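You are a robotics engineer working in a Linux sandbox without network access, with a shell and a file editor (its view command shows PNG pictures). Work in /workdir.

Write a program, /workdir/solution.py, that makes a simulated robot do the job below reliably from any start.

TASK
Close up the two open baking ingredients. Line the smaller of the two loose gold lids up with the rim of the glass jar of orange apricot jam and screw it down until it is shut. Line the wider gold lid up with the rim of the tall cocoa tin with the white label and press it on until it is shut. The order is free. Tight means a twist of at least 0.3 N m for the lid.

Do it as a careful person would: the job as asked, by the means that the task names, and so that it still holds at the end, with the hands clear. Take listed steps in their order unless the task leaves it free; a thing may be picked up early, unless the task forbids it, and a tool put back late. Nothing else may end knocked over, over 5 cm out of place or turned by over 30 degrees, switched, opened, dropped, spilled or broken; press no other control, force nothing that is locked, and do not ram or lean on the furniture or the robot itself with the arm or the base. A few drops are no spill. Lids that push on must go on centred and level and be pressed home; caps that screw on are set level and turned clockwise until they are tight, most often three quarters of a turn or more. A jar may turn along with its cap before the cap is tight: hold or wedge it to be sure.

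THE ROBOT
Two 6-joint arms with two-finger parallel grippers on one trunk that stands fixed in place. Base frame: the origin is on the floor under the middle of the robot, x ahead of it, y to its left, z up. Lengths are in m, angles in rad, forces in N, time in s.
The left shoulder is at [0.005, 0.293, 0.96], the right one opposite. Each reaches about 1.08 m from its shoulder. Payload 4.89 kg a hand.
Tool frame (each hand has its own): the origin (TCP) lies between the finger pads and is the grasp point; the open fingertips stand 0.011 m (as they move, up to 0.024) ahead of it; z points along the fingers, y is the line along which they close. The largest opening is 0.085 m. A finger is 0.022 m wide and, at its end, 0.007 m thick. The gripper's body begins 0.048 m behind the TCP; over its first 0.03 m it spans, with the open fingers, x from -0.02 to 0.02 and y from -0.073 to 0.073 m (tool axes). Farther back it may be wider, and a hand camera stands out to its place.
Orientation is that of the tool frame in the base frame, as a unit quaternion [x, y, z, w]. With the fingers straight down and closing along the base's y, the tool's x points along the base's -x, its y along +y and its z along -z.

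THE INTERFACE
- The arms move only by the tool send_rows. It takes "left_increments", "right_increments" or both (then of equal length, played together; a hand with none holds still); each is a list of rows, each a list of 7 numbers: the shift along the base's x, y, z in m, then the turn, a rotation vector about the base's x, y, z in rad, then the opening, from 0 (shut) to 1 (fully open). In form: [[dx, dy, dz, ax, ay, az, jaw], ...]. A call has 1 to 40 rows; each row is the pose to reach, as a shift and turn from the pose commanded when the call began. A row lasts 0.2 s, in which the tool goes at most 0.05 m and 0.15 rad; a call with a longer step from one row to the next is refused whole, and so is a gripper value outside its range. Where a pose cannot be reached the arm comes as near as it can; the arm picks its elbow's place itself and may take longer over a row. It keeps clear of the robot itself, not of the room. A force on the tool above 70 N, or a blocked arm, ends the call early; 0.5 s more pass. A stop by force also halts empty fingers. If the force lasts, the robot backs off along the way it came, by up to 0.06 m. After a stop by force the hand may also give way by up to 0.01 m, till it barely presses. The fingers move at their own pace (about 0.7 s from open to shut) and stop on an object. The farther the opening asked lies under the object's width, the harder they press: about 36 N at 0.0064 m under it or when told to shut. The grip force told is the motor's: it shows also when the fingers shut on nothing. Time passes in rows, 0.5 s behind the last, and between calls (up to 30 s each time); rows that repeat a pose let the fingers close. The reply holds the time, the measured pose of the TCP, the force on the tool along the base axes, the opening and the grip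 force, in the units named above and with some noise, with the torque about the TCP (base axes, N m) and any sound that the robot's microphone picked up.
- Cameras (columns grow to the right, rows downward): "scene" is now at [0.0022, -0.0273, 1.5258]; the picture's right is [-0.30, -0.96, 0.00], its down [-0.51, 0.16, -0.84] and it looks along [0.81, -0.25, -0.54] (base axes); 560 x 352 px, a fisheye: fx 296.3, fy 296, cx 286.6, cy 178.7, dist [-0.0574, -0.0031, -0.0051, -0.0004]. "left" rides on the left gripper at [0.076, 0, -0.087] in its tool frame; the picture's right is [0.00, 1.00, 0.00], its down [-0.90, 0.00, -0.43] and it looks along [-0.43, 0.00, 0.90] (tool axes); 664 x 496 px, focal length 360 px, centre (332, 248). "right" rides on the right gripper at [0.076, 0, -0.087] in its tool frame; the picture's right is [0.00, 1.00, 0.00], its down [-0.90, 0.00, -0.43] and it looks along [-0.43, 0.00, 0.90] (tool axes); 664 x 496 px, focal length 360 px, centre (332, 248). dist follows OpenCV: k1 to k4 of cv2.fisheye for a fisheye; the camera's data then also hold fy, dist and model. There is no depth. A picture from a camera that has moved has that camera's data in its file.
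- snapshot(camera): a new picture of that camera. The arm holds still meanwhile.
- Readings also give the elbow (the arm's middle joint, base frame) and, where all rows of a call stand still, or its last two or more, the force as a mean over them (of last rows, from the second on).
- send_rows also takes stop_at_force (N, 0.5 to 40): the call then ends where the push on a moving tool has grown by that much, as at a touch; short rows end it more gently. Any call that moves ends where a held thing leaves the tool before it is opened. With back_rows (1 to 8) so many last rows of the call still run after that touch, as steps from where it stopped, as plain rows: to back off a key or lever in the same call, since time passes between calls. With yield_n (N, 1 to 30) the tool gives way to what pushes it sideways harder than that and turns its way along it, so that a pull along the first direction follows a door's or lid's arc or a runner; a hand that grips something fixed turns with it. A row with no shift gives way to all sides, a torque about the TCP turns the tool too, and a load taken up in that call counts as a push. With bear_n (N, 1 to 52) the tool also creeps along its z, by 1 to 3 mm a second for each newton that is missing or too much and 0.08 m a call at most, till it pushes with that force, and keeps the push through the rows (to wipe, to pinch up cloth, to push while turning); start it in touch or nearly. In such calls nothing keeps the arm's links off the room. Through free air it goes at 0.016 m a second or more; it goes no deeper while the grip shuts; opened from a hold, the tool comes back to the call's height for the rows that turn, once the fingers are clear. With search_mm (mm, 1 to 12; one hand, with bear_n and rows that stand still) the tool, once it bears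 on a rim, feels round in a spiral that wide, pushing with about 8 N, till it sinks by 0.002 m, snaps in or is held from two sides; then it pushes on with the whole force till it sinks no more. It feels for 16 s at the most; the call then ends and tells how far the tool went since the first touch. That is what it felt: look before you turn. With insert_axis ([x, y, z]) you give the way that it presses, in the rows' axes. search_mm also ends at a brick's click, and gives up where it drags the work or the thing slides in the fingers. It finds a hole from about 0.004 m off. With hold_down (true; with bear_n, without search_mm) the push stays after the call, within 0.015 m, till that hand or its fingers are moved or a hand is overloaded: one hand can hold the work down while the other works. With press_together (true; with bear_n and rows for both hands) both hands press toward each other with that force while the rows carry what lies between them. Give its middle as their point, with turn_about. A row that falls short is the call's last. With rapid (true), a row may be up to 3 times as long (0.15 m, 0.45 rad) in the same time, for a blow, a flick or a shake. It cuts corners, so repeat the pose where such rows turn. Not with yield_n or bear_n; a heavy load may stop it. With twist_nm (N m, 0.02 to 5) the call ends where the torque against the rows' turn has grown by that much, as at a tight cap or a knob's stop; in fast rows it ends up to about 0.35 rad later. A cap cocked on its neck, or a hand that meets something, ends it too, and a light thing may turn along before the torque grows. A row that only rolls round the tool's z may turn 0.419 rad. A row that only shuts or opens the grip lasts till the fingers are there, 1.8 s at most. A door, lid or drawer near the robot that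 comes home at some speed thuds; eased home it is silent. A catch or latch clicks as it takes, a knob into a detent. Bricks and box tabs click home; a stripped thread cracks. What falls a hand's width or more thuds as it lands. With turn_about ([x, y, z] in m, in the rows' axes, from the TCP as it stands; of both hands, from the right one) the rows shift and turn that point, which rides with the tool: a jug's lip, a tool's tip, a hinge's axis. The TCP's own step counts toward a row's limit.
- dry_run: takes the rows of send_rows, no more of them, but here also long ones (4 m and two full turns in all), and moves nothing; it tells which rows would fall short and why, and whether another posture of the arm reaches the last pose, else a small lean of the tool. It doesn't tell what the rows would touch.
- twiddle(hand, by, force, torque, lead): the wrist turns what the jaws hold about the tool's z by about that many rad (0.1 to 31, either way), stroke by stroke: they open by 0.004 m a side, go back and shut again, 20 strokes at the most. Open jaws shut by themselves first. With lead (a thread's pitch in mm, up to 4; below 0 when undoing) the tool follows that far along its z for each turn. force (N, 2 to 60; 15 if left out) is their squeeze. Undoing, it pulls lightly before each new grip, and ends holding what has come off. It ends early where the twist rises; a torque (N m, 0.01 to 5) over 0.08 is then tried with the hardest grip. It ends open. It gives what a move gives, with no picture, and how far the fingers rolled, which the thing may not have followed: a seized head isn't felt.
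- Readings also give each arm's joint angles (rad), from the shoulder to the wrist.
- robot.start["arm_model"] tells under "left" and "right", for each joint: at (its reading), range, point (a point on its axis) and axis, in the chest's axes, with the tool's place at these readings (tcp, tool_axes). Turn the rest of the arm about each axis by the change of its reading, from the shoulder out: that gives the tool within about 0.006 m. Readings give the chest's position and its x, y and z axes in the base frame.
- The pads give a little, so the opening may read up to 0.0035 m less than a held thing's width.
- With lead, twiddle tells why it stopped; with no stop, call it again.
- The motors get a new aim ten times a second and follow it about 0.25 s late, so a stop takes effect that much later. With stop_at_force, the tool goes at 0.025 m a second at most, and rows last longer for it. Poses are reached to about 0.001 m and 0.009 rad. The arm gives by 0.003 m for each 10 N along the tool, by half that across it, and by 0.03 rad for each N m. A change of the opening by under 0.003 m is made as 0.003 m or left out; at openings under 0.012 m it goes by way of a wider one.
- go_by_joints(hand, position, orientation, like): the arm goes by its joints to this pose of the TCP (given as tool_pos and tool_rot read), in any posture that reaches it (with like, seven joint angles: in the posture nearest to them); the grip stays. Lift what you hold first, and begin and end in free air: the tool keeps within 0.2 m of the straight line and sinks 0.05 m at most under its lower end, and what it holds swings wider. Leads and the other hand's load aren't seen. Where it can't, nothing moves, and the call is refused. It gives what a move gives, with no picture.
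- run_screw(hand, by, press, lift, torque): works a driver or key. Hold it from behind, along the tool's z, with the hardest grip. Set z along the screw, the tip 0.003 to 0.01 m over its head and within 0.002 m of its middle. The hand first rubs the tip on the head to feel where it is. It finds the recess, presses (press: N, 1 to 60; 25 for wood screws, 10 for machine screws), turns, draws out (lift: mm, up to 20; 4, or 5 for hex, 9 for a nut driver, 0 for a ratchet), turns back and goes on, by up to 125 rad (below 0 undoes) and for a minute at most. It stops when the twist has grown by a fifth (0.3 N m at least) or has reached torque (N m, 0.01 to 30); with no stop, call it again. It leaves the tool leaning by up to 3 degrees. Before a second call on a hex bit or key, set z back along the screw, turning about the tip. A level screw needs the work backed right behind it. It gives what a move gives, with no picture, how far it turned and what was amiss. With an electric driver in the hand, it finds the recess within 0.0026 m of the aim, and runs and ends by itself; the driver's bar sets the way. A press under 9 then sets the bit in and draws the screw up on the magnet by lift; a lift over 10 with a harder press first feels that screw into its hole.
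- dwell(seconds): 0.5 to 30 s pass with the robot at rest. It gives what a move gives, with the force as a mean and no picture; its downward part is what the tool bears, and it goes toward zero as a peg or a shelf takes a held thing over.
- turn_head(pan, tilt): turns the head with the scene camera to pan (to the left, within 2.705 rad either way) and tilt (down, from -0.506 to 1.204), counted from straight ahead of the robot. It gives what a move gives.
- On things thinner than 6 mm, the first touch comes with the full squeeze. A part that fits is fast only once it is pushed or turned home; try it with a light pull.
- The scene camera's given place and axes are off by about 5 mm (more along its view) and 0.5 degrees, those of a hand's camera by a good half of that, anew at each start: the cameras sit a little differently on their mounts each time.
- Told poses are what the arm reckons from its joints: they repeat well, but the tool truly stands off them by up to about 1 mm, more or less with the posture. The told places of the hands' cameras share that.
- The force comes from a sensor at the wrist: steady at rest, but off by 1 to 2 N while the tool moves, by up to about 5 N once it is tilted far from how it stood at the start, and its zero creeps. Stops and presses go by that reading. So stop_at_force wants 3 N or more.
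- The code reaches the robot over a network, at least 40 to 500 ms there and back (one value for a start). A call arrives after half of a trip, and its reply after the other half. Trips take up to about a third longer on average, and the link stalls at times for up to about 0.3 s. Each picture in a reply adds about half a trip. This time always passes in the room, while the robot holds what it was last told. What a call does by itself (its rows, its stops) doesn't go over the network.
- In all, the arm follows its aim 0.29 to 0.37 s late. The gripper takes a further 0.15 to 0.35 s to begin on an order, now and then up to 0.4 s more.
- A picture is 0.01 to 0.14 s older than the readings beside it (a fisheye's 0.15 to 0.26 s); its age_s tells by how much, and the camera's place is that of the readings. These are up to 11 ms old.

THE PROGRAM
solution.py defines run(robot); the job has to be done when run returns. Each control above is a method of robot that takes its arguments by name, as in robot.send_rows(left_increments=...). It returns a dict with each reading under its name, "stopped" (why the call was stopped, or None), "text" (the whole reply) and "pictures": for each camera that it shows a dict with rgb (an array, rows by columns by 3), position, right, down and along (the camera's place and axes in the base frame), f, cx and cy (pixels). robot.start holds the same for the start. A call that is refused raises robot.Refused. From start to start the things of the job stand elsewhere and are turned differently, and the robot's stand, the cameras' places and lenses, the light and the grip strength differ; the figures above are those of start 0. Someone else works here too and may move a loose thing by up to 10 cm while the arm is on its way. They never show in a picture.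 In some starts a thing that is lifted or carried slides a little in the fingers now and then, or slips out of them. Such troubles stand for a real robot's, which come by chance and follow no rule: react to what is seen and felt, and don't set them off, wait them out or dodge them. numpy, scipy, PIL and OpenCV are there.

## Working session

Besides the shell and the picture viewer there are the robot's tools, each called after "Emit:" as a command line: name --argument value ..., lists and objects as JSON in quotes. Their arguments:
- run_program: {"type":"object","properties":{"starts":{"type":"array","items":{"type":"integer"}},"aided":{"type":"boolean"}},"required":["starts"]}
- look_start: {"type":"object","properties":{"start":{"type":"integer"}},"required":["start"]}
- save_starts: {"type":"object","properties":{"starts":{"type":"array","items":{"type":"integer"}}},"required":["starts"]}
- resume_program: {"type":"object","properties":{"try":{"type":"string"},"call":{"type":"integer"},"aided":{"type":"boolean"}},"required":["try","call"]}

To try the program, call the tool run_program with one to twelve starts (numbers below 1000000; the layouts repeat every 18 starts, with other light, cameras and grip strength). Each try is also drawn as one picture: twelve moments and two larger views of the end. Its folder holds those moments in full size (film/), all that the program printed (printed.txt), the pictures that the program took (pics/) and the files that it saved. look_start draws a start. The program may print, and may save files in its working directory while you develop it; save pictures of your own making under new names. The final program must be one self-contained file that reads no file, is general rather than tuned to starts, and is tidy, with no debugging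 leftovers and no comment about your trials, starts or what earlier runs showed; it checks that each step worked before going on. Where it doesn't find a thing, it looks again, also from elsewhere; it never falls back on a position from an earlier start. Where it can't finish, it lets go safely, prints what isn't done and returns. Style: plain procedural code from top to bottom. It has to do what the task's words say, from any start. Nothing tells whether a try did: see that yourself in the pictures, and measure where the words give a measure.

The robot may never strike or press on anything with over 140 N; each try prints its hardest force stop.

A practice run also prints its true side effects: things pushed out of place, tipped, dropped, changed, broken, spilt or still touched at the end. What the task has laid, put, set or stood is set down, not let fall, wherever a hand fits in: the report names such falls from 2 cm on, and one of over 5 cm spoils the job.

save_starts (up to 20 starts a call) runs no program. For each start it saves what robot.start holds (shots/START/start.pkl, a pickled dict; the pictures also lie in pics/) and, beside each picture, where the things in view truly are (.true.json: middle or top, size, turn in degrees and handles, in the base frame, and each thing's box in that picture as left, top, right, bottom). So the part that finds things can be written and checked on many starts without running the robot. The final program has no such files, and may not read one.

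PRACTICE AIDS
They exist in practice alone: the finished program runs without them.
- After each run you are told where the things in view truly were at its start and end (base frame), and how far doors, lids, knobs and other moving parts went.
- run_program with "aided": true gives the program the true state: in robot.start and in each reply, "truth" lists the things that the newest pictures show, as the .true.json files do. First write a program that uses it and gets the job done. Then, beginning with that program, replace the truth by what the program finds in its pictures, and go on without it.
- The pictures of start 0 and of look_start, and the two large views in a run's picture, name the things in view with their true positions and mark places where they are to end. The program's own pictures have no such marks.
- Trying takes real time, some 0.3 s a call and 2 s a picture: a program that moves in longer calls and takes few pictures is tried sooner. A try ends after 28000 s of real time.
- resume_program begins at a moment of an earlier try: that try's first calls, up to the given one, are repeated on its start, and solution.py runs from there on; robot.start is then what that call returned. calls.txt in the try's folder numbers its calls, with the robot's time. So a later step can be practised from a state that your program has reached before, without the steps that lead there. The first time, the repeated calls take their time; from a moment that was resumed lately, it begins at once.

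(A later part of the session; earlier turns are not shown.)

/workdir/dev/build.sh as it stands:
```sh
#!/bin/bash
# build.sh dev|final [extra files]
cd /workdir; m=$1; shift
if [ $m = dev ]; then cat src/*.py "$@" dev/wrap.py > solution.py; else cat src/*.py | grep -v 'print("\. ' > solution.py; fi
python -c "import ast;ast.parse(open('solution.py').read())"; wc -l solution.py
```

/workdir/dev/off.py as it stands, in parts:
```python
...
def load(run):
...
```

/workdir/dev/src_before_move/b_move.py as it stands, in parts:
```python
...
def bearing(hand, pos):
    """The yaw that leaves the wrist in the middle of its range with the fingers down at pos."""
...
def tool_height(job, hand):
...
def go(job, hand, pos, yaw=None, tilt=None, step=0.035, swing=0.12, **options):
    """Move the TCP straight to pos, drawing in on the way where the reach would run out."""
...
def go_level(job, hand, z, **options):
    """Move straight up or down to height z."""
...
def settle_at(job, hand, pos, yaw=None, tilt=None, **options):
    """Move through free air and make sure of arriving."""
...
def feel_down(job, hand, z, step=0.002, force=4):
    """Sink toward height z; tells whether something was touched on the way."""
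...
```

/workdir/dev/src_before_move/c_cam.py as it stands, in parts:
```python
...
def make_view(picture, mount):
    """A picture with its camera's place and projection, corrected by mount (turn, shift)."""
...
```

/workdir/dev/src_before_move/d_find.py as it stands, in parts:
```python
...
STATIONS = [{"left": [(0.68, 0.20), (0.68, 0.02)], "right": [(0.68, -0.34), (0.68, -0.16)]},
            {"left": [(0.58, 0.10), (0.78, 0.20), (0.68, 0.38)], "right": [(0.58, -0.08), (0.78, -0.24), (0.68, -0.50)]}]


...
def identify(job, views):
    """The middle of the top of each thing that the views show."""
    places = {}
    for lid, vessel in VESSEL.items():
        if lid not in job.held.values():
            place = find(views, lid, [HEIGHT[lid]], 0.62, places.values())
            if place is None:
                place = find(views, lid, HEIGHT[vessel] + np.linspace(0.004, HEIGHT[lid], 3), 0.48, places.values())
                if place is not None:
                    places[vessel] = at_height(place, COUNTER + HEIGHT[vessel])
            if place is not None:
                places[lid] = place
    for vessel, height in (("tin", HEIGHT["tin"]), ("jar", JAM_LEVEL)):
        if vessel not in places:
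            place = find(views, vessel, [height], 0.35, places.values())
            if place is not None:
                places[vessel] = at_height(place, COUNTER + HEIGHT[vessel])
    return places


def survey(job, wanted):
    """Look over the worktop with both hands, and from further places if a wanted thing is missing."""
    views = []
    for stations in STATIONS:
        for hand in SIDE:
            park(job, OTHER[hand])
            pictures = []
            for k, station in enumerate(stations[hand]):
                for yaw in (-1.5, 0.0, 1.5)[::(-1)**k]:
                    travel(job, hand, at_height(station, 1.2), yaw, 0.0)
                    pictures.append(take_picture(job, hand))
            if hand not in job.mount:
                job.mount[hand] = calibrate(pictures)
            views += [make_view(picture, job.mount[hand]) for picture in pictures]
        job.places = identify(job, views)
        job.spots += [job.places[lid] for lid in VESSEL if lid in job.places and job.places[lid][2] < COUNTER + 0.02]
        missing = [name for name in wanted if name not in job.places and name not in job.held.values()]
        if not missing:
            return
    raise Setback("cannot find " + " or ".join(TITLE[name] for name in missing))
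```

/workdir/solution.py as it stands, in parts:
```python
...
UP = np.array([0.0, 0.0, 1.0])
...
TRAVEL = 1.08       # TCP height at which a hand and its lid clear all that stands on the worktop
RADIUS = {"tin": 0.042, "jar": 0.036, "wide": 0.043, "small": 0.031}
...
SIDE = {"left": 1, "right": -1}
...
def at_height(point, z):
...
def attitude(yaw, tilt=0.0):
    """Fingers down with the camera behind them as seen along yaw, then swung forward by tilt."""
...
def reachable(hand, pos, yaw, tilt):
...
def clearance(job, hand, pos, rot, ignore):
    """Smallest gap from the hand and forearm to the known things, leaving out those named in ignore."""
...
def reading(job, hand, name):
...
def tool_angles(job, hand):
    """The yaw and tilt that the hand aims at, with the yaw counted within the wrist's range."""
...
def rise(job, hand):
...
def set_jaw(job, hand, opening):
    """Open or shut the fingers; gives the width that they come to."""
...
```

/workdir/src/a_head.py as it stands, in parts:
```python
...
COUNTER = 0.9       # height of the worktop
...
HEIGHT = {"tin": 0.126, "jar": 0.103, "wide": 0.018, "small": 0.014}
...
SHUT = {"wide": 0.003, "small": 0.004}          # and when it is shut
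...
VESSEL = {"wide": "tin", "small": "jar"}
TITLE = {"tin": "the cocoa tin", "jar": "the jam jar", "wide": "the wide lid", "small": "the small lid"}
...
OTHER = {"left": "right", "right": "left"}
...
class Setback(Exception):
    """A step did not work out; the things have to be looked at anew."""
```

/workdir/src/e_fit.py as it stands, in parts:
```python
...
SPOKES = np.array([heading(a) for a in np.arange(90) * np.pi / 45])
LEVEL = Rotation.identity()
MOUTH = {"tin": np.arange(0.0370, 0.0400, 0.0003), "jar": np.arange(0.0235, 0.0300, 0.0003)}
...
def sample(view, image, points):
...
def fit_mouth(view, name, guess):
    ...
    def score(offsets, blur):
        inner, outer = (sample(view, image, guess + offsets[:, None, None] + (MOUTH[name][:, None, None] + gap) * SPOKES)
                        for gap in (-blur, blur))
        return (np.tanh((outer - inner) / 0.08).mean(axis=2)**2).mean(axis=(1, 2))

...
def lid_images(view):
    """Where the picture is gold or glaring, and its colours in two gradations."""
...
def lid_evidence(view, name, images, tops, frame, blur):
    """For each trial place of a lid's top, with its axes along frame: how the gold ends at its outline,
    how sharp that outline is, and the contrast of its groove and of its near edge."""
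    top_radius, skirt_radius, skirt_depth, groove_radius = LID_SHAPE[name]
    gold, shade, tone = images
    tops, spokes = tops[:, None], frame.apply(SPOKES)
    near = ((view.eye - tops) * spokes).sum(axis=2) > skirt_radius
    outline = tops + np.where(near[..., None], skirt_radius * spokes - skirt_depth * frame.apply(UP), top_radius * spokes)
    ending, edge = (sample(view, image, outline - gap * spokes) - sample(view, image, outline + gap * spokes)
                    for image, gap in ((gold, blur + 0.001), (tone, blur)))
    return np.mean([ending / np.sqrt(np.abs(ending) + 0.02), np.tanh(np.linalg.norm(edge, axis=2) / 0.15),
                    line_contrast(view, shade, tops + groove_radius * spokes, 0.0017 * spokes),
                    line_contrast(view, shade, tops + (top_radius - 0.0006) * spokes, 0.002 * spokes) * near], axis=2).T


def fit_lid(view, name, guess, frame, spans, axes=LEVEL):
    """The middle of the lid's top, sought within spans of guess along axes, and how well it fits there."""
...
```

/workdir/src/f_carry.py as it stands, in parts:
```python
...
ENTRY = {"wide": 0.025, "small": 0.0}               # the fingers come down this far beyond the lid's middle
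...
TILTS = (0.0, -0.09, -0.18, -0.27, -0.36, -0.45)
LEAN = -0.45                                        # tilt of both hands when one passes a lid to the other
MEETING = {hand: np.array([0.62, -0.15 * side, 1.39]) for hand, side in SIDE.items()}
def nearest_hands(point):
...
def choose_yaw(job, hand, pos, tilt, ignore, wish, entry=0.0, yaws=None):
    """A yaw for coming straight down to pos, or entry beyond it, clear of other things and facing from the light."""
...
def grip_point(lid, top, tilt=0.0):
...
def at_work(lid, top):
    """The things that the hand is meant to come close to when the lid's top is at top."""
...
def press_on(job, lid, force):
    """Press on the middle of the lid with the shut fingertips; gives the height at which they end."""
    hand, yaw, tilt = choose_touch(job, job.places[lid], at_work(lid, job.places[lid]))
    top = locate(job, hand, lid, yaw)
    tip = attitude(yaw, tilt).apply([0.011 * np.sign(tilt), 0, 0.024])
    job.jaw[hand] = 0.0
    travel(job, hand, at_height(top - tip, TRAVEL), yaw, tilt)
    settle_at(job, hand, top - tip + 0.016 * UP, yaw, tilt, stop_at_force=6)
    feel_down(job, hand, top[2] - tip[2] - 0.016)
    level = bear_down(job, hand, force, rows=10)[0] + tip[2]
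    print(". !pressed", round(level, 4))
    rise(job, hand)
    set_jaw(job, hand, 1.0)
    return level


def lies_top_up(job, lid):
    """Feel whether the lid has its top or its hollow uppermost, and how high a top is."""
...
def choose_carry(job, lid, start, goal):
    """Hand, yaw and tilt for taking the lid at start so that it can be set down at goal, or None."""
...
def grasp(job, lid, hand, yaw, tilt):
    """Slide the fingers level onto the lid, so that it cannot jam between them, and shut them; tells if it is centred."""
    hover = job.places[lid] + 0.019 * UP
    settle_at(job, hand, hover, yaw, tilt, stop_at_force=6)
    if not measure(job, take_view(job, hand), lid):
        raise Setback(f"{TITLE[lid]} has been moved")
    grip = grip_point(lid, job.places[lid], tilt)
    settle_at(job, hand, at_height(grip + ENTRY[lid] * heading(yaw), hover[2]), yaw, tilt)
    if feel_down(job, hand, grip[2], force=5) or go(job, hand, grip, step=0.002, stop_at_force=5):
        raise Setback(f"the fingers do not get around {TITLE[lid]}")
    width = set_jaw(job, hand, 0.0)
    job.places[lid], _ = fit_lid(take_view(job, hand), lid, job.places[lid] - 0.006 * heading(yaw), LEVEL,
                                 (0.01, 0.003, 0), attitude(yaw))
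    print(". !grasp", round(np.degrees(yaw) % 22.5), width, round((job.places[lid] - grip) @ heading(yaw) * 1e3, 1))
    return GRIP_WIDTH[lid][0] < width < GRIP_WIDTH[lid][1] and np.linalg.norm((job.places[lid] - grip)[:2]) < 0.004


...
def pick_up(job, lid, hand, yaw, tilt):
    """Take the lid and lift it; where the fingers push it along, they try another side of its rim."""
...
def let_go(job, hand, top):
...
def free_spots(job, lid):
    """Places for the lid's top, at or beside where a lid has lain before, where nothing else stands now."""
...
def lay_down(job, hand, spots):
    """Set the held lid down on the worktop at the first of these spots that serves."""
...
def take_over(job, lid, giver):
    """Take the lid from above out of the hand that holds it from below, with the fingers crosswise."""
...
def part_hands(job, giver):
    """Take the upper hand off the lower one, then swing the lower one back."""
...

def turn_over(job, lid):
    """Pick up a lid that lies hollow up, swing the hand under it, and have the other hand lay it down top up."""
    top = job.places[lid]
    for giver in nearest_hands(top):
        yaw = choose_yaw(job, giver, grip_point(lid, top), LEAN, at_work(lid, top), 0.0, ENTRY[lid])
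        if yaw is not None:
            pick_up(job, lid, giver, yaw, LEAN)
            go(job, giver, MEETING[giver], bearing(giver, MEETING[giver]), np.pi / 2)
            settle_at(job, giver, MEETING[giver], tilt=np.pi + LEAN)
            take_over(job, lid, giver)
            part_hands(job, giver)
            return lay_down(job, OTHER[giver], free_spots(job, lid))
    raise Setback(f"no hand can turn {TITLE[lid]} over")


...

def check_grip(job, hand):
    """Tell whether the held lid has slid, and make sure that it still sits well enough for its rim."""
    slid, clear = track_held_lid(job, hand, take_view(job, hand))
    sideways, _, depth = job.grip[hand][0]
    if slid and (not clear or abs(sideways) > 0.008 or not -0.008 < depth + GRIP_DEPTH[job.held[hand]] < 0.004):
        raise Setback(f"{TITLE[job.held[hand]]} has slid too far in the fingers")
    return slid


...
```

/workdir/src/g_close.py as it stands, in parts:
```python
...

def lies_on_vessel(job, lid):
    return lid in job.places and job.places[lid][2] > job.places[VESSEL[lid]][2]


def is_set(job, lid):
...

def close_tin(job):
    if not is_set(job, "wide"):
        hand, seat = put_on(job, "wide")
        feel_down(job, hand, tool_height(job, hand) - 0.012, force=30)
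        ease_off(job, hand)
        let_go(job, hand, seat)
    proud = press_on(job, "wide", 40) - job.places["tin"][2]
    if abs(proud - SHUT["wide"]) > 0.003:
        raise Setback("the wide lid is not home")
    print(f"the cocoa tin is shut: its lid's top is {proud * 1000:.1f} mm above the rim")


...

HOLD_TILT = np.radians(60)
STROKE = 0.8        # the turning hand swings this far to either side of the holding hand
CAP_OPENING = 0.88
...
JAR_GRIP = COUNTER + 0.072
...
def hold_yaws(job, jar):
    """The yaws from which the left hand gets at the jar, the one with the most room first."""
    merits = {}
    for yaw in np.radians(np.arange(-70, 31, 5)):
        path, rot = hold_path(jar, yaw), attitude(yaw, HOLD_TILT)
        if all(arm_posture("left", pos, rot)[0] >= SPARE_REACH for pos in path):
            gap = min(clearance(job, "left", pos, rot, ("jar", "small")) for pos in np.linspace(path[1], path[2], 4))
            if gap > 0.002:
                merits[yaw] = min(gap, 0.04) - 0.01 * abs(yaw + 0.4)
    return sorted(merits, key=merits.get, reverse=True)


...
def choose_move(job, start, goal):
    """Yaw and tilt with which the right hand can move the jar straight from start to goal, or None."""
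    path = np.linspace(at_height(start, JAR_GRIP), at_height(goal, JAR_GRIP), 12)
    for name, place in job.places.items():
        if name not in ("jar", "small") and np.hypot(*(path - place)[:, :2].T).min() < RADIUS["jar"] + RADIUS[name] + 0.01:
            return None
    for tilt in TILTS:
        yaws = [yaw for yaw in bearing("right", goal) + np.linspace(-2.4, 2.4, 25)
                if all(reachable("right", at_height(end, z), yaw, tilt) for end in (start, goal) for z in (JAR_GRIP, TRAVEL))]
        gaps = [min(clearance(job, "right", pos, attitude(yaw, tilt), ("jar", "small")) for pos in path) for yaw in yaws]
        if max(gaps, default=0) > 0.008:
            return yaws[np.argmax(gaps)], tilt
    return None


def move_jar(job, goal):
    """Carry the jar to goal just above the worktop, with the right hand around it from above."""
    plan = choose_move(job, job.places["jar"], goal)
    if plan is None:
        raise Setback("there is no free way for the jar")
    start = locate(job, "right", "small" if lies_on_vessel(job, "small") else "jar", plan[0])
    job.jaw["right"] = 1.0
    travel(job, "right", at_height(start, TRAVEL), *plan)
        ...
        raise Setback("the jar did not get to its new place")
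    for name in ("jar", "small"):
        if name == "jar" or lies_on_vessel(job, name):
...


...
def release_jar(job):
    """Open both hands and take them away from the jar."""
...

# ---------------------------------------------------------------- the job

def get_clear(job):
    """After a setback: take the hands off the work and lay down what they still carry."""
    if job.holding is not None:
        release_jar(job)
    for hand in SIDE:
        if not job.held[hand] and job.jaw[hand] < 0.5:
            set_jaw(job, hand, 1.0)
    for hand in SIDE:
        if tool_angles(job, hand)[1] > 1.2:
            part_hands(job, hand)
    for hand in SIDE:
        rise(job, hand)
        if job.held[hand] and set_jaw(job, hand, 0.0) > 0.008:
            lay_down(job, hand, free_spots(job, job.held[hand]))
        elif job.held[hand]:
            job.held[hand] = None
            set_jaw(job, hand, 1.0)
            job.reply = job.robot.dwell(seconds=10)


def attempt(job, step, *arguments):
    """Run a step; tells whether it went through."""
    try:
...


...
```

```bash
cd /workdir; cat > dev/t33.py <<'P'
exec(open('/workdir/dev/off.py').read())
import io,contextlib
from multiprocessing import Pool
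def one(d):
    out=[]
    L=pickle.load(open(d+'/log.pkl','rb')); done=set()
    for k,e in list(enumerate(L))[::-1]:
        t=e['tag']
        if not t.startswith('look_down_on'): continue
        kind='open' if 'locate<put_on<close_jar' in t else 'capped' if 'choose_hold' in t else None
        if not kind or kind in done: continue
        done.add(kind)
        v=make_view(e['pic'],np.zeros(6))
        ray=np.linalg.inv(v.matrix)@[332,105,1]; g=v.eye+ray*(1.008-v.eye[2])/ray[2]
        with contextlib.redirect_stdout(io.StringIO()):
            p,q=fit_lid(v,'small',g,LEVEL,(0.02,0.02,0))
        ev=lid_evidence(v,'small',lid_images(v),p[None],LEVEL,0.0005)[0]
        out.append((kind,round(float(q),2),ev.round(2).tolist(),d[5:]))
    return out
ds=[d for d in sorted(glob.glob('runs/02[129]*')+glob.glob('runs/03*')) if os.path.exists(d+'/log.pkl')]
R=sum(Pool(4).map(one,ds),[])
for kind in ('open','capped'):
    v=sorted(r[1:] for r in R if r[0]==kind); print(kind,len(v)); 
    for x in (v[-5:] if kind=='open' else v[:5]): print('  ',x)
    print('  ending',np.percentile([x[1][0] for x in v],[0,10,50,90,100]),'edge',np.percentile([x[1][1] for x in v],[0,10,50,90,100]))
P
python dev/t33.py; grep -h -B1 -A3 "find small 0.014" runs/0[23]*/log.txt | grep "find small 0.1[01]" | awk '{print $NF}' | sort -n | uniq -c | paste -sd' '
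```

```text
open 31
   (1.34, [0.6899999976158142, 0.8500000238418579, 0.3400000035762787, 0.0], '022_start42')
   (1.35, [0.5099999904632568, 0.8600000143051147, 0.4300000071525574, 0.0], '032_start0')
   (1.36, [0.6000000238418579, 0.8399999737739563, 0.4099999964237213, 0.0], '021_start1')
   (1.43, [0.550000011920929, 0.9200000166893005, 0.46000000834465027, 0.0], '022_start44')
   (1.44, [0.6000000238418579, 0.8799999952316284, 0.4699999988079071, 0.0], '021_start17')
  ending [0.37       0.43000001 0.55000001 0.62       0.69      ] edge [0.68000001 0.79000002 0.85000002 0.89999998 0.92000002]
capped 10
   (1.27, [0.7599999904632568, 0.7599999904632568, 0.41999998688697815, 0.0], '031_start2')
   (1.31, [0.75, 0.7900000214576721, 0.41999998688697815, 0.0], '032_start2')
   (1.33, [0.7200000286102295, 0.8100000023841858, 0.41999998688697815, 0.0], '029_start2')
   (1.41, [0.7699999809265137, 0.8299999833106995, 0.41999998688697815, 0.0], '029_start7')
   (1.45, [0.7400000095367432, 0.8999999761581421, 0.4300000071525574, 0.0], '029_start51')
  ending [0.72000003 0.73800001 0.75999999 0.92200001 0.94      ] edge [0.75999999 0.78700002 0.845      0.90099998 0.91000003]
      1 0.44       3 0.45       3 0.46       3 0.47       1 0.48       1 0.5       4 0.51       5 0.52       3 0.53       2 0.54       5 0.55       7 0.56       3 0.57       1 0.58       1 0.59       2 0.62       7 0.63       4 0.64       5 0.65       5 0.66       4 0.67       2 0.69       5 0.72       8 0.73       8 0.74       7 0.75       5 0.76       6 0.77       1 0.78       1 0.79       3 0.8       1 0.84
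```

```bash
cd /workdir; python - <<'P'
p='src/f_carry.py'; s=open(p).read()
s=s.replace('go(job, hand, grip, step=0.002, stop_at_force=5)','go(job, hand, grip, step=0.002, stop_at_force=12)')
s=s.replace('''    feel_down(job, hand, top[2] - tip[2] - 0.016)
''','''    support = job.places[VESSEL[lid]][2] if lies_on_vessel(job, lid) else COUNTER
    if not feel_down(job, hand, support - tip[2] - 0.006):
        raise Setback(f"the fingertips do not meet {TITLE[lid]}")
''')
open(p,'w').write(s)
p='src/g_close.py'; g=open(p).read()
a=g.index('def lies_on_vessel'); b=g.index('def close_tin'); helpers=g[a:b]; g=g[:a]+g[b:]
open(p,'w').write(g)
p='src/d_find.py'; s=open(p).read()
helpers=helpers.replace('''    return lid in job.places and job.places[lid][2] > job.places[VESSEL[lid]][2]''','''    return lid in job.places and job.places[lid][2] > COUNTER + HEIGHT[VESSEL[lid]]''')
s=s.replace('def survey(', helpers+'def survey(')
s=s.replace('''        if not missing:
            return
    raise Setback("cannot find " + " or ".join(TITLE[name] for name in missing))''','''        if not missing and all(is_set(job, lid) for lid in VESSEL if lies_on_vessel(job, lid)):
            return
    if missing:
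        raise Setback("cannot find " + " or ".join(TITLE[name] for name in missing))''')
s=s.replace('and from further places if a wanted thing is missing."""','and from further places if a thing is missing or in an odd place."""')
open(p,'w').write(s)
P
cat > dev/x_on.py <<'P'


_put_on = put_on
LEFT_ON = set()
def put_on(job, lid):
    hand, seat = _put_on(job, lid)
    if lid not in LEFT_ON:
        LEFT_ON.add(lid)
        go_level(job, hand, tool_height(job, hand) + 0.022, step=0.004)
        go(job, hand, job.aim[hand][0] + [0.003, 0.002, 0])
        job.seated.discard(lid)
        let_go(job, hand, seat)
        raise Setback("dev: left askew on the vessel")
    return hand, seat
P
dev/build.sh dev dev/x_on.py
```

```text
1145 solution.py
```

Emit:
run_program --starts '[0,3,8,15]'

```text
start 0: the program ran to its end; ended at 4002 s after 1644 calls; force stops 0; side effects: none; picture: runs/033_start0/film.png
truly, at the start (base frame, m): apricot jam jar middle [0.775, -0.369, 0.951], turned 165.0 degrees; cocoa tin middle [0.78, 0.02, 0.963], turned -90.0 degrees; lid middle [0.68, 0.13, 0.909], turned -90.0 degrees; lid middle [0.67, -0.04, 0.907], turned -90.0 degrees
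truly, at the end (base frame, m): apricot jam jar middle [0.77, -0.368, 0.951], turned 166.0 degrees; cocoa tin middle [0.78, 0.02, 0.963], turned -90.0 degrees; lid middle [0.786, 0.024, 1.031], turned -88.0 degrees
truly, parts that move: top drawer slides from 0 (shut) to 475 (open) mm: 0 at the start, 0 to 0 on the way, 0 at the end; second drawer slides from 0 (shut) to 475 (open) mm: 0 at the start, 0 to 0 on the way, 0 at the end; left middle cupboard door turns from 0 (shut) to 108 (open) degrees: 0 at the start, 0 to 0 on the way, 0 at the end
pressed 0.9177; grasp 11 0.084 -0.3; grip [-0.1  0.6 -3.9] 0.0; seated 0 -0.9 [0.  0.3]; setback: dev: left askew on the vessel; setback: cannot find the wide lid; setback: cannot find the wide lid; setback: cannot find the wide lid; setback: cannot find the wide lid; setback: cannot find the wide lid; setback: cannot find the wide lid; setback: cannot find the wide lid; setback: cannot find the wide lid; setback: cannot find the wide lid; setback: cannot find the wide lid; setback: cannot find the wide lid; not done: the cocoa tin is not shut; pressed 0.914; grasp 13 0.0608 -0.0; grip [0.3 0.5 5.3] 0.0; seated 0 -0.9 [0.1 0.5]; setback: dev: left askew on the vessel; pressed 0.9025; setback: no hand can turn the small lid over; pressed 0.9027; setback: no hand can turn the small lid over; pressed 0.9029; setback: no hand can turn the small lid over; pressed 0.9028; setback: no hand can turn the small lid over; pressed 0.9033; setback: no hand can turn the small lid over; pressed 0.903; setback: no hand can turn the small lid over; pressed 0.9029; setback: no hand can turn the small lid over; pressed 0.903; setback: no hand can turn the small lid over; pressed 0.9029; setback: no hand can turn the small lid over; pressed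 0.9029; setback: no hand can turn the small lid over; pressed 0.9029; setback: no hand can turn the small lid over; not done: the jam jar is not shut

start 3: the program ran to its end; ended at 2313 s after 963 calls; force stops 0; side effects: none; picture: runs/033_start3/film.png
truly, at the start (base frame, m): apricot jam jar middle [0.776, -0.223, 0.951], turned -69.0 degrees; cocoa tin middle [0.78, 0.02, 0.963], turned -90.0 degrees; lid middle [0.68, 0.13, 0.909], turned -90.0 degrees; lid middle [0.67, -0.04, 0.907], turned -90.0 degrees
truly, at the end (base frame, m): apricot jam jar middle [0.776, -0.221, 0.951], turned -70.0 degrees; cocoa tin middle [0.78, 0.02, 0.963], turned -90.0 degrees; lid middle [0.787, 0.024, 1.031], turned -88.0 degrees; lid middle [0.776, -0.221, 1.0], turned -75.0 degrees
truly, parts that move: top drawer slides from 0 (shut) to 475 (open) mm: 0 at the start, 0 to 0 on the way, 0 at the end; second drawer slides from 0 (shut) to 475 (open) mm: 0 at the start, 0 to 0 on the way, 0 at the end; left middle cupboard door turns from 0 (shut) to 108 (open) degrees: 0 at the start, 0 to 0 on the way, 0 at the end
pressed 0.9178; grasp 12 0.084 0.7; grip [-0.6 -0.1 -3.5] 0.0; seated 0 -1.3 [-0.6  0.3]; setback: dev: left askew on the vessel; setback: cannot find the wide lid; setback: cannot find the wide lid; setback: cannot find the wide lid; setback: cannot find the wide lid; setback: cannot find the wide lid; setback: cannot find the wide lid; setback: cannot find the wide lid; setback: cannot find the wide lid; setback: cannot find the wide lid; setback: cannot find the wide lid; setback: cannot find the wide lid; not done: the cocoa tin is not shut; pressed 0.9139; grasp 13 0.0608 0.3; grip [-0.   0.   5.2] 0.0; seated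 0 -0.8 [0.2 0.1]; setback: dev: left askew on the vessel; pressed 0.903; grasp 14 0.0612 0.1; grip [-3.9  1.2  8.4] -0.45; grasp 13 0.0612 0.0; grip [-4.   0.4  8.5] -0.45; grasp 13 0.0604 0.1; grip [0.3 0.  5.7] 0.0; slid [0.4 0.1 1.7] 0.65; seated 0 -1.1 [-0.2  0.3]; hold -25; the jam jar is shut: its lid turned 261 degrees and bore 0.51 N m

start 8: the program ran to its end; ended at 2453 s after 1064 calls; force stops 0; side effects: none; picture: runs/033_start8/film.png
truly, at the start (base frame, m): apricot jam jar middle [0.665, -0.203, 0.951], turned -22.0 degrees; cocoa tin middle [0.73, 0.02, 0.963], turned -90.0 degrees; lid middle [0.63, 0.13, 0.909], turned -90.0 degrees; lid middle [0.62, -0.04, 0.907], turned -90.0 degrees; side plate middle [0.858, 0.279, 0.916], turned -70.0 degrees; side plate middle [0.858, 0.28, 0.91], turned -90.0 degrees
truly, at the end (base frame, m): apricot jam jar middle [0.665, -0.202, 0.951], turned -23.0 degrees; cocoa tin middle [0.738, 0.046, 0.963], turned -74.0 degrees; lid middle [0.665, -0.202, 1.0], turned 92.0 degrees; lid middle [0.784, -0.045, 0.942], turned 134.0 degrees; teaspoon middle [0.839, -0.05, 0.941], turned 33.0 degrees
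truly, parts that move: top drawer slides from 0 (shut) to 475 (open) mm: 0 at the start, 0 to 0 on the way, 0 at the end; second drawer slides from 0 (shut) to 475 (open) mm: 0 at the start, 0 to 0 on the way, 0 at the end; left middle cupboard door turns from 0 (shut) to 108 (open) degrees: 0 at the start, 0 to 0 on the way, 0 at the end
pressed 0.918; grasp 10 0.0841 -1.1; grip [ 1.1  1.2 -4. ] 0.0; seated 2 -0.5 [-0.3 -0.5]; setback: dev: left askew on the vessel; pressed 1.0407; grasp 10 0.0835 0.2; grip [-0.8 -1.4 -3.5] 0.0; setback: the wide lid slipped out of the fingers; pressed 1.0402; grasp 11 0.0848 -8.2; grasp 22 0.0851 -13.3; grasp 5 0.0 -12.0; setback: the wide lid is no longer where it was; setback: cannot find the wide lid; setback: cannot find the wide lid; setback: cannot find the wide lid; setback: cannot find the wide lid; setback: cannot find the wide lid; setback: cannot find the wide lid; setback: cannot find the wide lid; setback: cannot find the wide lid; setback: cannot find the wide lid; not done: the cocoa tin is not shut; pressed 0.9134; grasp 3 0.0608 0.3; grip [-0.4  0.1  5.5] 0.0; seated 0 -0.7 [-0.4  0.1]; setback: dev: left askew on the vessel; pressed 0.9021; grasp 14 0.0612 0.0; grip [-4.3 -0.5  8.2] -0.45; grasp 13 0.0619 0.2; grip [-4.   0.3  8.6] -0.45; grasp 9 0.0608 0.5; grip [-0.4  0.4  6. ] 0.0; seated 0 -0.9 [-0.   0.5]; hold -25; the jam jar is shut: its lid turned 262 degrees and bore 0.52 N m

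start 15: the program ran to its end; ended at 795 s after 383 calls; force stops 0; side effects: none; picture: runs/033_start15/film.png
truly, at the start (base frame, m): apricot jam jar middle [0.703, -0.286, 0.951], turned -150.0 degrees; cocoa tin middle [0.743, -0.168, 0.963], turned -148.0 degrees; lid middle [0.68, 0.13, 0.909], turned -90.0 degrees; lid middle [0.67, -0.04, 0.907], turned -90.0 degrees
truly, at the end (base frame, m): apricot jam jar middle [0.702, -0.287, 0.951], turned -154.0 degrees; cocoa tin middle [0.743, -0.168, 0.963], turned -148.0 degrees; lid middle [0.702, -0.287, 1.0], turned -5.0 degrees; lid middle [0.743, -0.168, 1.02], turned -88.0 degrees
truly, parts that move: top drawer slides from 0 (shut) to 475 (open) mm: 0 at the start, 0 to 0 on the way, 0 at the end; second drawer slides from 0 (shut) to 475 (open) mm: 0 at the start, 0 to 0 on the way, 0 at the end; left middle cupboard door turns from 0 (shut) to 108 (open) degrees: 0 at the start, 0 to 0 on the way, 0 at the end; right middle cupboard door turns from 0 (shut) to 108 (open) degrees: 0 at the start, 0 to 0 on the way, 0 at the end
pressed 0.9179; grasp 13 0.0844 -0.4; grip [ 0.3  0.1 -3.3] 0.0; seated 0 -0.7 [-0.2 -0. ]; setback: dev: left askew on the vessel; pressed 1.0405; grasp 13 0.0853 -3.3; grip [ 3.4  0.1 -3.4] 0.0; seated 0 0.4 [-0.2  0.4]; pressed 1.0287; the cocoa tin is shut: its lid's top is 2.7 mm above the rim; pressed 0.9142; grasp 19 0.0601 -0.5; grip [0.2 0.  5.9] 0.0; seated 0 -1.1 [-0.1  0.3]; setback: dev: left askew on the vessel; pressed 1.0133; grasp 15 0.0603 0.3; grip [-0.5  0.1  5.7] 0.0; slid [2.5 1.5 2.2] 0.15; slid [0.8 0.4 5.9] 0.28; seated 0 0.1 [-0.2 -0.4]; hold 10; the jam jar is shut: its lid turned 275 degrees and bore 0.50 N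 m
```

```bash
cd /workdir; grep -E "^\. find" runs/033_start0/log.txt | sed -n 5,18p | paste -sd';' | cut -c1-700;  grep -E "^\. find" runs/033_start0/log.txt | tail -7 | paste -sd';'; grep -E "^\. find wide" runs/033_start3/log.txt | sed -n 2,9p | paste -sd';'; grep -B14 -A3 "wide lid slipped" runs/033_start8/log.txt | sed -e 's/, /,/g' -e 's/stop_at_force/sf/' -e 's/go<//' -e 's/the held thing left the tool/LEFT/' | cut -c1-170; python - <<'P'
import pickle
L=pickle.load(open('runs/033_start8/log.pkl','rb')); print([k for k,e in enumerate(L) if e['tag'].startswith('grasp')][:12])
P
```

```text
. find wide 0.018 [ 0.796 -0.372] 0.37;. find wide 0.13 [0.78  0.022] 0.4;. find wide 0.137 [0.78  0.021] 0.42;. find wide 0.144 [0.776 0.018] 0.41;. find small 0.014 [ 0.667 -0.039] 0.89;. find tin 0.126 [0.788 0.024] 0.31;. find jar 0.068 [ 0.77  -0.366] 0.58;. find wide 0.018 [ 0.786 -0.384] 0.48;. find wide 0.13 [0.78  0.022] 0.41;. find wide 0.137 [0.781 0.021] 0.45;. find wide 0.144 [0.776 0.018] 0.44;. find small 0.014 [ 0.667 -0.039] 0.92;. find tin 0.126 [0.79  0.022] 0.44;. find jar 0.068 [ 0.772 -0.366] 0.63
. find wide 0.018 [ 0.78  -0.382] 0.49;. find wide 0.13 [0.78  0.022] 0.41;. find wide 0.137 [0.781 0.021] 0.44;. find wide 0.144 [0.776 0.018] 0.44;. find small 0.014 [ 0.87  -0.344] 0.79;. find tin 0.126 [0.788 0.024] 0.44;. find jar 0.068 [ 0.768 -0.365] 0.65
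. find wide 0.018 [ 0.805 -0.209] 0.41;. find wide 0.13 [0.781 0.022] 0.41;. find wide 0.137 [0.78  0.019] 0.38;. find wide 0.144 [0.778 0.019] 0.39;. find wide 0.018 [ 0.788 -0.216] 0.52;. find wide 0.13 [0.781 0.022] 0.42;. find wide 0.137 [0.781 0.021] 0.4;. find wide 0.144 [0.778 0.018] 0.41
. !grasp 10 0.0835 0.2
. !grip [-0.8 -1.4 -3.5] 0.0
#159 t340.0 go_level<rise<pick_up<fetch<put_on<pu l  p[0.733,0.0213,1.0797] F[-0.1,0.1,-0.1] M[-0.03,0.0,-0.01] w0.0835/33.2 
#160 t341.7 settle_at<travel<look_down_on<locate< l  p[0.6914,0.0799,1.1342] F[-0.3,0.3,0.6] M[-0.04,-0.04,0.0] w0.0835/33.3 
#161 pic56 look_down_on<locate<put_on<put
. mouth tin [-0.6 -3.   0. ] 0.64
#162 t343.2 settle_at<travel<look_down_on<locate< l  p[0.6905,0.0768,1.1342] F[-0.5,-0.4,0.4] M[0.06,-0.07,0.01] w0.0835/33.5 
#163 pic57 look_down_on<locate<put_on<put
. mouth tin [ 0.  -0.2  0. ] 0.63
#164 pic58 check_grip<put_on<put_on<close
. lid wide [ 0.8 -0.6  0. ] 1.07 [0.39 0.67 0.24 0.11]
. lid wide [ 1.4 -0.1 -4.2] 1.15 [0.52 0.7  0.22 0.11]
#165 t345.9 settle_at<travel<seat_lid<put_on<put_ l  p[0.7298,0.0181,1.0794] F[0.0,0.1,0.5] M[-0.02,0.02,-0.01] w0.0832/31.6 
#166 t347.0 settle_at<seat_lid<put_on<put_on<clos l sf=6 p[0.7299,0.0183,1.0667] F[-0.9,-0.9,0.6] M[0.05,-0.04,0.0] w0.0608/4.6 ['stopped in row 1 (left hand): LEFT']
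setback: the wide lid slipped out of the fingers
#167 t348.2 go_level<rise<get_clear<attempt<persi l  p[0.7302,0.0177,1.0796] F[0.1,0.1,0.0] M[0.0,0.02,-0.01] w0.0/23.8 
#168 t349.7 set_jaw<get_clear<attempt<persist l  p[0.7301,0.0178,1.0798] F[0.3,-0.1,-0.2] M[0.01,0.06,-0.02] w0.0/24.2 
#169 t352.1 set_jaw<get_clear<attempt<persist l  p[0.7301,0.0178,1.0798] F[0.2,-0.1,-0.3] M[0.02,0.03,-0.01] w0.0848/0.1 
[14, 15, 54, 55, 92, 93, 94, 95, 96, 97, 98, 383]
```

```bash
cd /workdir; grep -E "^\. find wide 0.1" runs/032_start13/log.txt | awk '{print $NF}' | sort -n | uniq -c | paste -sd' '; python - <<'P'
import glob,re,numpy as np
q={'wide':[], 'small':[]}
for d in sorted(glob.glob('runs/02[1289]*')+glob.glob('runs/03*')):
    try: L=open(d+'/log.txt').read().split('\n')
    except: continue
    if '029_start13' in d: continue
    for a,b in zip(L,L[2:]):
        if ' pic' in a and 'check_grip' in a and b.startswith('. lid'):
            m=re.match(r'\. lid (\w+) \[(.*?)\] (\S+) \[(.*?)\]',b)
            if m: q[m.group(1)].append((float(m.group(3)),d[5:],a.split()[1]))
for n,v in q.items():
    v.sort(); print(n,len(v),np.percentile([x[0] for x in v],[5,10,25,50,90]),v[:12])
P
grep -n -A4 "dev: left" runs/033_start0/log.txt | head -5 | cut -c1-80
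```

```text
     26 0.15       8 0.16      36 0.17      26 0.18       6 0.19
wide 94 [1.353  1.504  1.7225 1.82   1.92  ] [(1.15, '033_start8', 'pic58'), (1.27, '033_start15', 'pic55'), (1.33, '031_start2', 'pic34'), (1.33, '031_start2', 'pic35'), (1.34, '021_start16', 'pic17'), (1.36, '021_start16', 'pic16'), (1.36, '022_start46', 'pic17'), (1.36, '031_start2', 'pic36'), (1.38, '031_start2', 'pic37'), (1.48, '022_start46', 'pic34'), (1.56, '022_start46', 'pic52'), (1.6, '022_start46', 'pic53')]
small 91 [1.625 1.66  1.7   1.77  1.85 ] [(1.53, '021_start5', 'pic42'), (1.55, '033_start15', 'pic115'), (1.56, '022_start38', 'pic36'), (1.62, '029_start2', 'pic36'), (1.62, '031_start2', 'pic57'), (1.63, '022_start46', 'pic93'), (1.64, '021_start2', 'pic36'), (1.64, '021_start5', 'pic41'), (1.65, '028_start4', 'pic41'), (1.66, '028_start51', 'pic37'), (1.67, '021_start16', 'pic37'), (1.67, '022_start40', 'pic41')]
80:setback: dev: left askew on the vessel
81-#62 t142.3 go<settle_at<travel<survey<attempt<persi l  p[0.68, 0.1999, 1.2005
82-#63 pic19 survey<attempt<persist
83-#64 t146.2 go<settle_at<travel<survey<attempt<persi l  p[0.6801, 0.1996, 1.20
84-#65 pic20 survey<attempt<persist
```

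```bash
cd /workdir; python - <<'P'
p='src/f_carry.py'; s=open(p).read()
a=s.index('def turn_over'); b=s.index('def check_grip')
s=s[:a]+'''def choose_turn(job, lid):
    """Hand and yaw for taking the lid in order to turn it over, or None."""
    top = job.places[lid]
    for hand in nearest_hands(top):
        yaw = choose_yaw(job, hand, grip_point(lid, top), LEAN, at_work(lid, top), 0.0, ENTRY[lid])
        if yaw is not None:
            return hand, yaw
    return None


def plan_for(job, lid, choose):
    """The plan that choose() gives; if it gives none, the lid is first moved to a free spot between the arms."""
    if choose() is None:
        for spot in free_spots(job, lid):
            relay = choose_carry(job, lid, job.places[lid], spot)
            if relay and np.linalg.norm(spot - job.places[lid]) > 0.03:
                pick_up(job, lid, *relay)
                lay_down(job, relay[0], [spot])
                break
    plan = choose()
    if plan is None:
        raise Setback(f"no hand can deal with {TITLE[lid]} where it lies")
    print(". plan", plan)
    return plan


def turn_over(job, lid):
    """Pick up a lid that lies hollow up, swing the hand under it, and have the other hand lay it down top up."""
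    giver, yaw = plan_for(job, lid, lambda: choose_turn(job, lid))
    pick_up(job, lid, giver, yaw, LEAN)
    go(job, giver, MEETING[giver], bearing(giver, MEETING[giver]), np.pi / 2)
    settle_at(job, giver, MEETING[giver], tilt=np.pi + LEAN)
    take_over(job, lid, giver)
    part_hands(job, giver)
    lay_down(job, OTHER[giver], free_spots(job, lid))


def fetch(job, lid, seat):
    """Get the lid, top up, into a hand that can take it to seat."""
    if not lies_top_up(job, lid):
        turn_over(job, lid)
    pick_up(job, lid, *plan_for(job, lid, lambda: choose_carry(job, lid, job.places[lid], seat)))


'''+s[b:]
open(p,'w').write(s)
p='src/d_find.py'; s=open(p).read(); s=s.replace('3), 0.48, places','3), 0.35, places'); open(p,'w').write(s)
P
dev/build.sh dev
```

```text
1141 solution.py
```

Emit:
resume_program --try "033_start0" --call 61

```text
start 0: the program ran to its end; ended at 2238 s after 905 calls; force stops 0; side effects: none; picture: runs/034_start0/film.png
truly, at the start (base frame, m): apricot jam jar middle [0.775, -0.369, 0.951], turned 165.0 degrees; cocoa tin middle [0.78, 0.02, 0.963], turned -90.0 degrees; lid middle [0.68, 0.13, 0.909], turned -90.0 degrees; lid middle [0.67, -0.04, 0.907], turned -90.0 degrees
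truly, at the end (base frame, m): apricot jam jar middle [0.774, -0.369, 0.951], turned 164.0 degrees; cocoa tin middle [0.781, 0.022, 0.963], turned -87.0 degrees; lid middle [0.798, 0.037, 1.028], turned -84.0 degrees; lid middle [0.774, -0.369, 1.0], turned 6.0 degrees
truly, parts that move: top drawer slides from 0 (shut) to 475 (open) mm: 0 at the start, 0 to 0 on the way, 0 at the end; second drawer slides from 0 (shut) to 475 (open) mm: 0 at the start, 0 to 0 on the way, 0 at the end; left middle cupboard door turns from 0 (shut) to 108 (open) degrees: 0 at the start, 0 to 0 on the way, 0 at the end
pressed 1.0447; grasp 12 0.0852 -6.5; grasp 1 0.0852 -11.1; setback: the fingers miss the wide lid; setback: cannot find the wide lid or the cocoa tin; setback: cannot find the wide lid or the cocoa tin; setback: cannot find the wide lid or the cocoa tin; setback: cannot find the wide lid or the cocoa tin; setback: cannot find the wide lid or the cocoa tin; setback: cannot find the wide lid or the cocoa tin; setback: cannot find the wide lid or the cocoa tin; setback: cannot find the wide lid or the cocoa tin; setback: cannot find the wide lid or the cocoa tin; setback: cannot find the wide lid or the cocoa tin; setback: cannot find the wide lid or the cocoa tin; not done: the cocoa tin is not shut; pressed 0.9143; grasp 13 0.0608 0.7; grip [-0.6  0.6  5.5] 0.0; seated 0 -1.1 [-0.1 -0.5]; hold -30; the jam jar is shut: its lid turned 262 degrees and bore 0.52 N m
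```

```bash
cd /workdir; python - <<'P'
p='src/g_close.py'; g=open(p).read()
g=g.replace('''    if abs(proud - SHUT["wide"]) > 0.003:
''','''    if proud > HEIGHT["wide"] / 2:
        job.seated.discard("wide")
    if abs(proud - SHUT["wide"]) > 0.003:
''')
open(p,'w').write(g)
P
python - <<'P'
import glob,re,numpy as np
for d in sorted(glob.glob('/workdir/runs/02[12]*')+glob.glob('/workdir/runs/01[45]*')):
    t=open(d+'/log.txt').read()
    w=re.search(r'find wide 0.018 \[(.*?)\]',t); s=re.search(r'find small 0.014 \[(.*?)\]',t)
    if w and s:
        w,s=(np.array(m.group(1).split(),float) for m in (w,s))
        if np.abs(w-s-[0.01,0.17]).max()>0.008: print(d[-12:],w,s)
P
sed -n '/^def choose_touch/,/^def carry_yaw/p' src/f_carry.py
```

```text
def choose_touch(job, top, ignore):
    for tilt, hand in itertools.product(TILTS, nearest_hands(top)):
        yaw = choose_yaw(job, hand, top + 0.024 * UP, tilt, ignore, tool_angles(job, hand)[0])
        if yaw is not None:
            return hand, yaw, tilt
    raise Setback("no hand reaches the lid")


def press_on(job, lid, force):
    """Press on the middle of the lid with the shut fingertips; gives the height at which they end."""
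    hand, yaw, tilt = choose_touch(job, job.places[lid], at_work(lid, job.places[lid]))
    top = locate(job, hand, lid, yaw)
    tip = attitude(yaw, tilt).apply([0.011 * np.sign(tilt), 0, 0.024])
    job.jaw[hand] = 0.0
    travel(job, hand, at_height(top - tip, TRAVEL), yaw, tilt)
    settle_at(job, hand, top - tip + 0.016 * UP, yaw, tilt, stop_at_force=6)
    support = job.places[VESSEL[lid]][2] if lies_on_vessel(job, lid) else COUNTER
    if not feel_down(job, hand, support - tip[2] - 0.006):
        raise Setback(f"the fingertips do not meet {TITLE[lid]}")
    level = bear_down(job, hand, force, rows=10)[0] + tip[2]
    print(". !pressed", round(level, 4))
    rise(job, hand)
    set_jaw(job, hand, 1.0)
    return level


def lies_top_up(job, lid):
    """Feel whether the lid has its top or its hollow uppermost, and how high a top is."""
    level, top = press_on(job, lid, 5), job.places[lid]
    if level < top[2] - HEIGHT[lid] / 2:
        return False
    if abs(level - top[2]) > 0.003:
        job.places[lid] = at_height(top, level)
    return True


def choose_carry(job, lid, start, goal):
    """Hand, yaw and tilt for taking the lid at start so that it can be set down at goal, or None."""
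    for tilt, hand in itertools.product(TILTS, nearest_hands(goal)):
        yaws = [choose_yaw(job, hand, grip_point(lid, top), tilt, at_work(lid, top), 0.0, entry)
                for top, entry in ((start, ENTRY[lid]), (goal, 0.0))]
        if None not in yaws:
            return hand, yaws[0], tilt
    return None


def grasp(job, lid, hand, yaw, tilt):
    """Slide the fingers level onto the lid, so that it cannot jam between them, and shut them; tells if it is centred."""
    hover = job.places[lid] + 0.019 * UP
    settle_at(job, hand, hover, yaw, tilt, stop_at_force=6)
    if not measure(job, take_view(job, hand), lid):
        raise Setback(f"{TITLE[lid]} has been moved")
    grip = grip_point(lid, job.places[lid], tilt)
    settle_at(job, hand, at_height(grip + ENTRY[lid] * heading(yaw), hover[2]), yaw, tilt)
    if feel_down(job, hand, grip[2], force=5) or go(job, hand, grip, step=0.002, stop_at_force=12):
        raise Setback(f"the fingers do not get around {TITLE[lid]}")
    width = set_jaw(job, hand, 0.0)
    job.places[lid], _ = fit_lid(take_view(job, hand), lid, job.places[lid] - 0.006 * heading(yaw), LEVEL,
                                 (0.01, 0.003, 0), attitude(yaw))
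    print(". !grasp", round(np.degrees(yaw) % 22.5), width, round((job.places[lid] - grip) @ heading(yaw) * 1e3, 1))
    return GRIP_WIDTH[lid][0] < width < GRIP_WIDTH[lid][1] and np.linalg.norm((job.places[lid] - grip)[:2]) < 0.004


def note_grip(job, lid, hand, tilt):
    pos, rot = tool_pose(job, hand)
    job.held[hand], job.grip[hand] = lid, (rot.inv().apply(job.places.pop(lid) - pos), tilt)
    print(". !grip", (job.grip[hand][0] * 1e3).round(1), round(tilt, 2))


def pick_up(job, lid, hand, yaw, tilt):
    """Take the lid and lift it; where the fingers push it along, they try another side of its rim."""
    top = locate(job, hand, lid, yaw)
    job.jaw[hand] = OPENING[lid]
    travel(job, hand, at_height(top, TRAVEL), yaw, tilt)
    for turn in (0.2, 0.1, 0.2, 0.1, 0.2):
        if grasp(job, lid, hand, yaw, tilt):
            note_grip(job, lid, hand, tilt)
            return rise(job, hand)
        set_jaw(job, hand, OPENING[lid])
        go(job, hand, job.aim[hand][0] + ENTRY[lid] / 2 * heading(yaw), step=0.003)
        go_level(job, hand, top[2] + 0.019, step=0.005)
        yaw = choose_yaw(job, hand, grip_point(lid, job.places[lid]), tilt, at_work(lid, top), 0.0, ENTRY[lid],
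                         [yaw - turn, yaw + turn])
        if yaw is None:
            break
    raise Setback(f"the fingers miss {TITLE[lid]}")


def carry_yaw(job, hand, top, yaws=None):
```

```bash
cd /workdir; python - <<'P'
p='src/g_close.py'; g=open(p).read()
a=g.index('def get_clear'); b=g.index('def attempt')
g=g[:a]+'''def get_clear(job):
    """After a setback: take the hands off the work and lay down what they still carry."""
    if job.holding is not None:
        release_jar(job)
    for hand in SIDE:
        if not job.held[hand] and reading(job, hand, "grip_width") > EMPTY:
            set_jaw(job, hand, 1.0)
    for hand in SIDE:
        if tool_angles(job, hand)[1] > 1.2:
            part_hands(job, hand)
    for hand in SIDE:
        rise(job, hand)
        if job.held[hand] and set_jaw(job, hand, 0.0) > EMPTY:
            lay_down(job, hand, free_spots(job, job.held[hand]))
        job.held[hand] = None
        set_jaw(job, hand, 1.0)


'''+g[b:]
g=g.replace('''# ---------------------------------------------------------------- the job

''','''# ---------------------------------------------------------------- the job

EMPTY = 0.008       # fingers that shut further than this hold nothing


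''')
open(p,'w').write(g)
P
dev/build.sh final; awk 'length>120{print FILENAME": "FNR": "length}' solution.py; python - <<'P'
import ast,re
s=open('/workdir/solution.py').read(); t=ast.parse(s)
names=[n.name for n in t.body if isinstance(n,(ast.FunctionDef,ast.ClassDef))]+[x.id for n in t.body if isinstance(n,ast.Assign) for tt in n.targets for x in ast.walk(tt) if isinstance(x,ast.Name)]
print([n for n in names if len(re.findall(r'\b'+n+r'\b',s))<2])
import builtins
defined=set(names)|set(dir(builtins))|{'np','cv2','itertools','SimpleNamespace','least_squares','Rotation'}
for f in t.body:
    if isinstance(f,ast.FunctionDef):
        loc={x.id for x in ast.walk(f) if isinstance(x,ast.Name) and isinstance(x.ctx,ast.Store)}|{a.arg for x in ast.walk(f) if isinstance(x,ast.arguments) for a in x.args+([x.vararg] if x.vararg else [])+([x.kwarg] if x.kwarg else [])}|{x.name for x in ast.walk(f) if isinstance(x,(ast.FunctionDef,ast.ExceptHandler))}
        used={x.id for x in ast.walk(f) if isinstance(x,ast.Name) and isinstance(x.ctx,ast.Load)}
        if used-loc-defined: print(f.name,'undefined',used-loc-defined)
        if loc-used-{f.name,'_',None}: print(f.name,'unused',loc-used-{f.name,'_',None})
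P
```

```text
1083 solution.py
solution.py: 315: 121
solution.py: 439: 121
solution.py: 465: 122
solution.py: 618: 122
solution.py: 890: 123
solution.py: 894: 126
solution.py: 895: 121
[]
```

```bash
cd /workdir; python - <<'P'
def sub(p,a,b):
    s=open(p).read(); assert a in s,(p,a); open(p,'w').write(s.replace(a,b))
sub('src/d_find.py','''            {"left": [(0.58, 0.10), (0.78, 0.20), (0.68, 0.38)], "right": [(0.58, -0.08), (0.78, -0.24), (0.68, -0.50)]}]''',
'''            {"left": [(0.58, 0.10), (0.78, 0.20), (0.68, 0.38)],
             "right": [(0.58, -0.08), (0.78, -0.24), (0.68, -0.50)]}]''')
sub('src/e_fit.py','''        inner, outer = (sample(view, image, guess + offsets[:, None, None] + (MOUTH[name][:, None, None] + gap) * SPOKES)
                        for gap in (-blur, blur))''','''        middles, radii = guess + offsets[:, None, None], MOUTH[name][:, None, None]
        inner, outer = (sample(view, image, middles + (radii + gap) * SPOKES) for gap in (-blur, blur))''')
sub('src/e_fit.py','''    outline = tops + np.where(near[..., None], skirt_radius * spokes - skirt_depth * frame.apply(UP), top_radius * spokes)
''','''    skirt = skirt_radius * spokes - skirt_depth * frame.apply(UP)
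    outline = tops + np.where(near[..., None], skirt, top_radius * spokes)
''')
sub('src/f_carry.py','''"""Slide the fingers level onto the lid, so that it cannot jam between them, and shut them; tells if it is centred."""''',
'''"""Slide the fingers level onto the lid, so that it cannot jam, and shut them; tells whether it is centred."""''')
sub('src/g_close.py','''    for name, place in job.places.items():
        if name not in ("jar", "small") and np.hypot(*(path - place)[:, :2].T).min() < RADIUS["jar"] + RADIUS[name] + 0.01:
            return None
    for tilt in TILTS:
        yaws = [yaw for yaw in bearing("right", goal) + np.linspace(-2.4, 2.4, 25)
                if all(reachable("right", at_height(end, z), yaw, tilt) for end in (start, goal) for z in (JAR_GRIP, TRAVEL))]
        gaps = [min(clearance(job, "right", pos, attitude(yaw, tilt), ("jar", "small")) for pos in path) for yaw in yaws]
''','''    ends = [at_height(end, z) for end in (start, goal) for z in (JAR_GRIP, TRAVEL)]
    for name, place in job.places.items():
        if name not in JAM and np.hypot(*(path - place)[:, :2].T).min() < RADIUS["jar"] + RADIUS[name] + 0.01:
            return None
    for tilt in TILTS:
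        yaws = [yaw for yaw in bearing("right", goal) + np.linspace(-2.4, 2.4, 25)
                if all(reachable("right", end, yaw, tilt) for end in ends)]
        gaps = [min(clearance(job, "right", pos, attitude(yaw, tilt), JAM) for pos in path) for yaw in yaws]
''')
sub('src/g_close.py','pos, rot, ("jar", "small")) for','pos, rot, JAM) for')
sub('src/g_close.py','for name in ("jar", "small"):','for name in JAM:')
sub('src/g_close.py','HOLD_TILT = np.radians(60)\n','JAM = ("jar", "small")\nHOLD_TILT = np.radians(60)\n')
P
dev/build.sh final; awk 'length>120{print FILENAME": "FNR": "length}' solution.py; grep -B3 "did not get to its new place" runs/029_start2/log.txt | cut -c1-220; grep -B7 "did not get to its new place" runs/029_start2/log.txt | head -4 | cut -c1-260
```

```text
1087 solution.py
#121 t260.6 go<go_level<feel_down<move_jar<choose_ho r stop_at_force=4 p[0.6383, -0.1496, 0.9819] F[-0.6, 0.6, -2.1] M[-0.04, -0.15, 0.0] w0.0704/40.0 ['stopped in row 3 (right hand): the force on the tool changed by as 
#122 t262.4 set_jaw<move_jar<choose_hold<close_jar<a r  p[0.6383, -0.1496, 0.9819] F[-0.6, 0.2, 0.3] M[-0.02, -0.12, 0.0] w0.0848/0.1 
#123 t264.4 go<go_level<rise<move_jar<choose_hold<cl r  p[0.6388, -0.1501, 1.0798] F[-0.7, 0.5, 0.2] M[-0.07, -0.13, -0.01] w0.0848/0.0 
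setback: the jar did not get to its new place
#117 t251.3 go<go_level<feel_down<move_jar<choose_ho r stop_at_force=4 p[0.6397, -0.2074, 0.9723] F[-0.2, 0.4, -0.2] M[-0.04, -0.06, 0.02] w0.0851/0.1 
#118 t253.3 set_jaw<move_jar<choose_hold<close_jar<a r  p[0.6394, -0.2074, 0.9725] F[-0.7, 0.4, -0.1] M[-0.06, 0.11, 0.01] w0.0707/42.2 
#119 t255.2 go<go_level<move_jar<choose_hold<close_j r  p[0.6395, -0.2078, 0.9797] F[-0.3, -0.4, -4.5] M[0.07, -0.05, 0.0] w0.0707/41.9 
#120 t259.2 go<move_jar<choose_hold<close_jar<attemp r stop_at_force=8 p[0.6383, -0.1493, 0.9819] F[-0.9, 1.2, -1.8] M[0.0, -0.19, 0.01] w0.0704/40.0 ['stopped in row 16 (right hand): the force on the tool changed by as much as was asked']
```

```bash
cd /workdir; cp solution.py dev/final_v2.py
```

```text
(no output)
```

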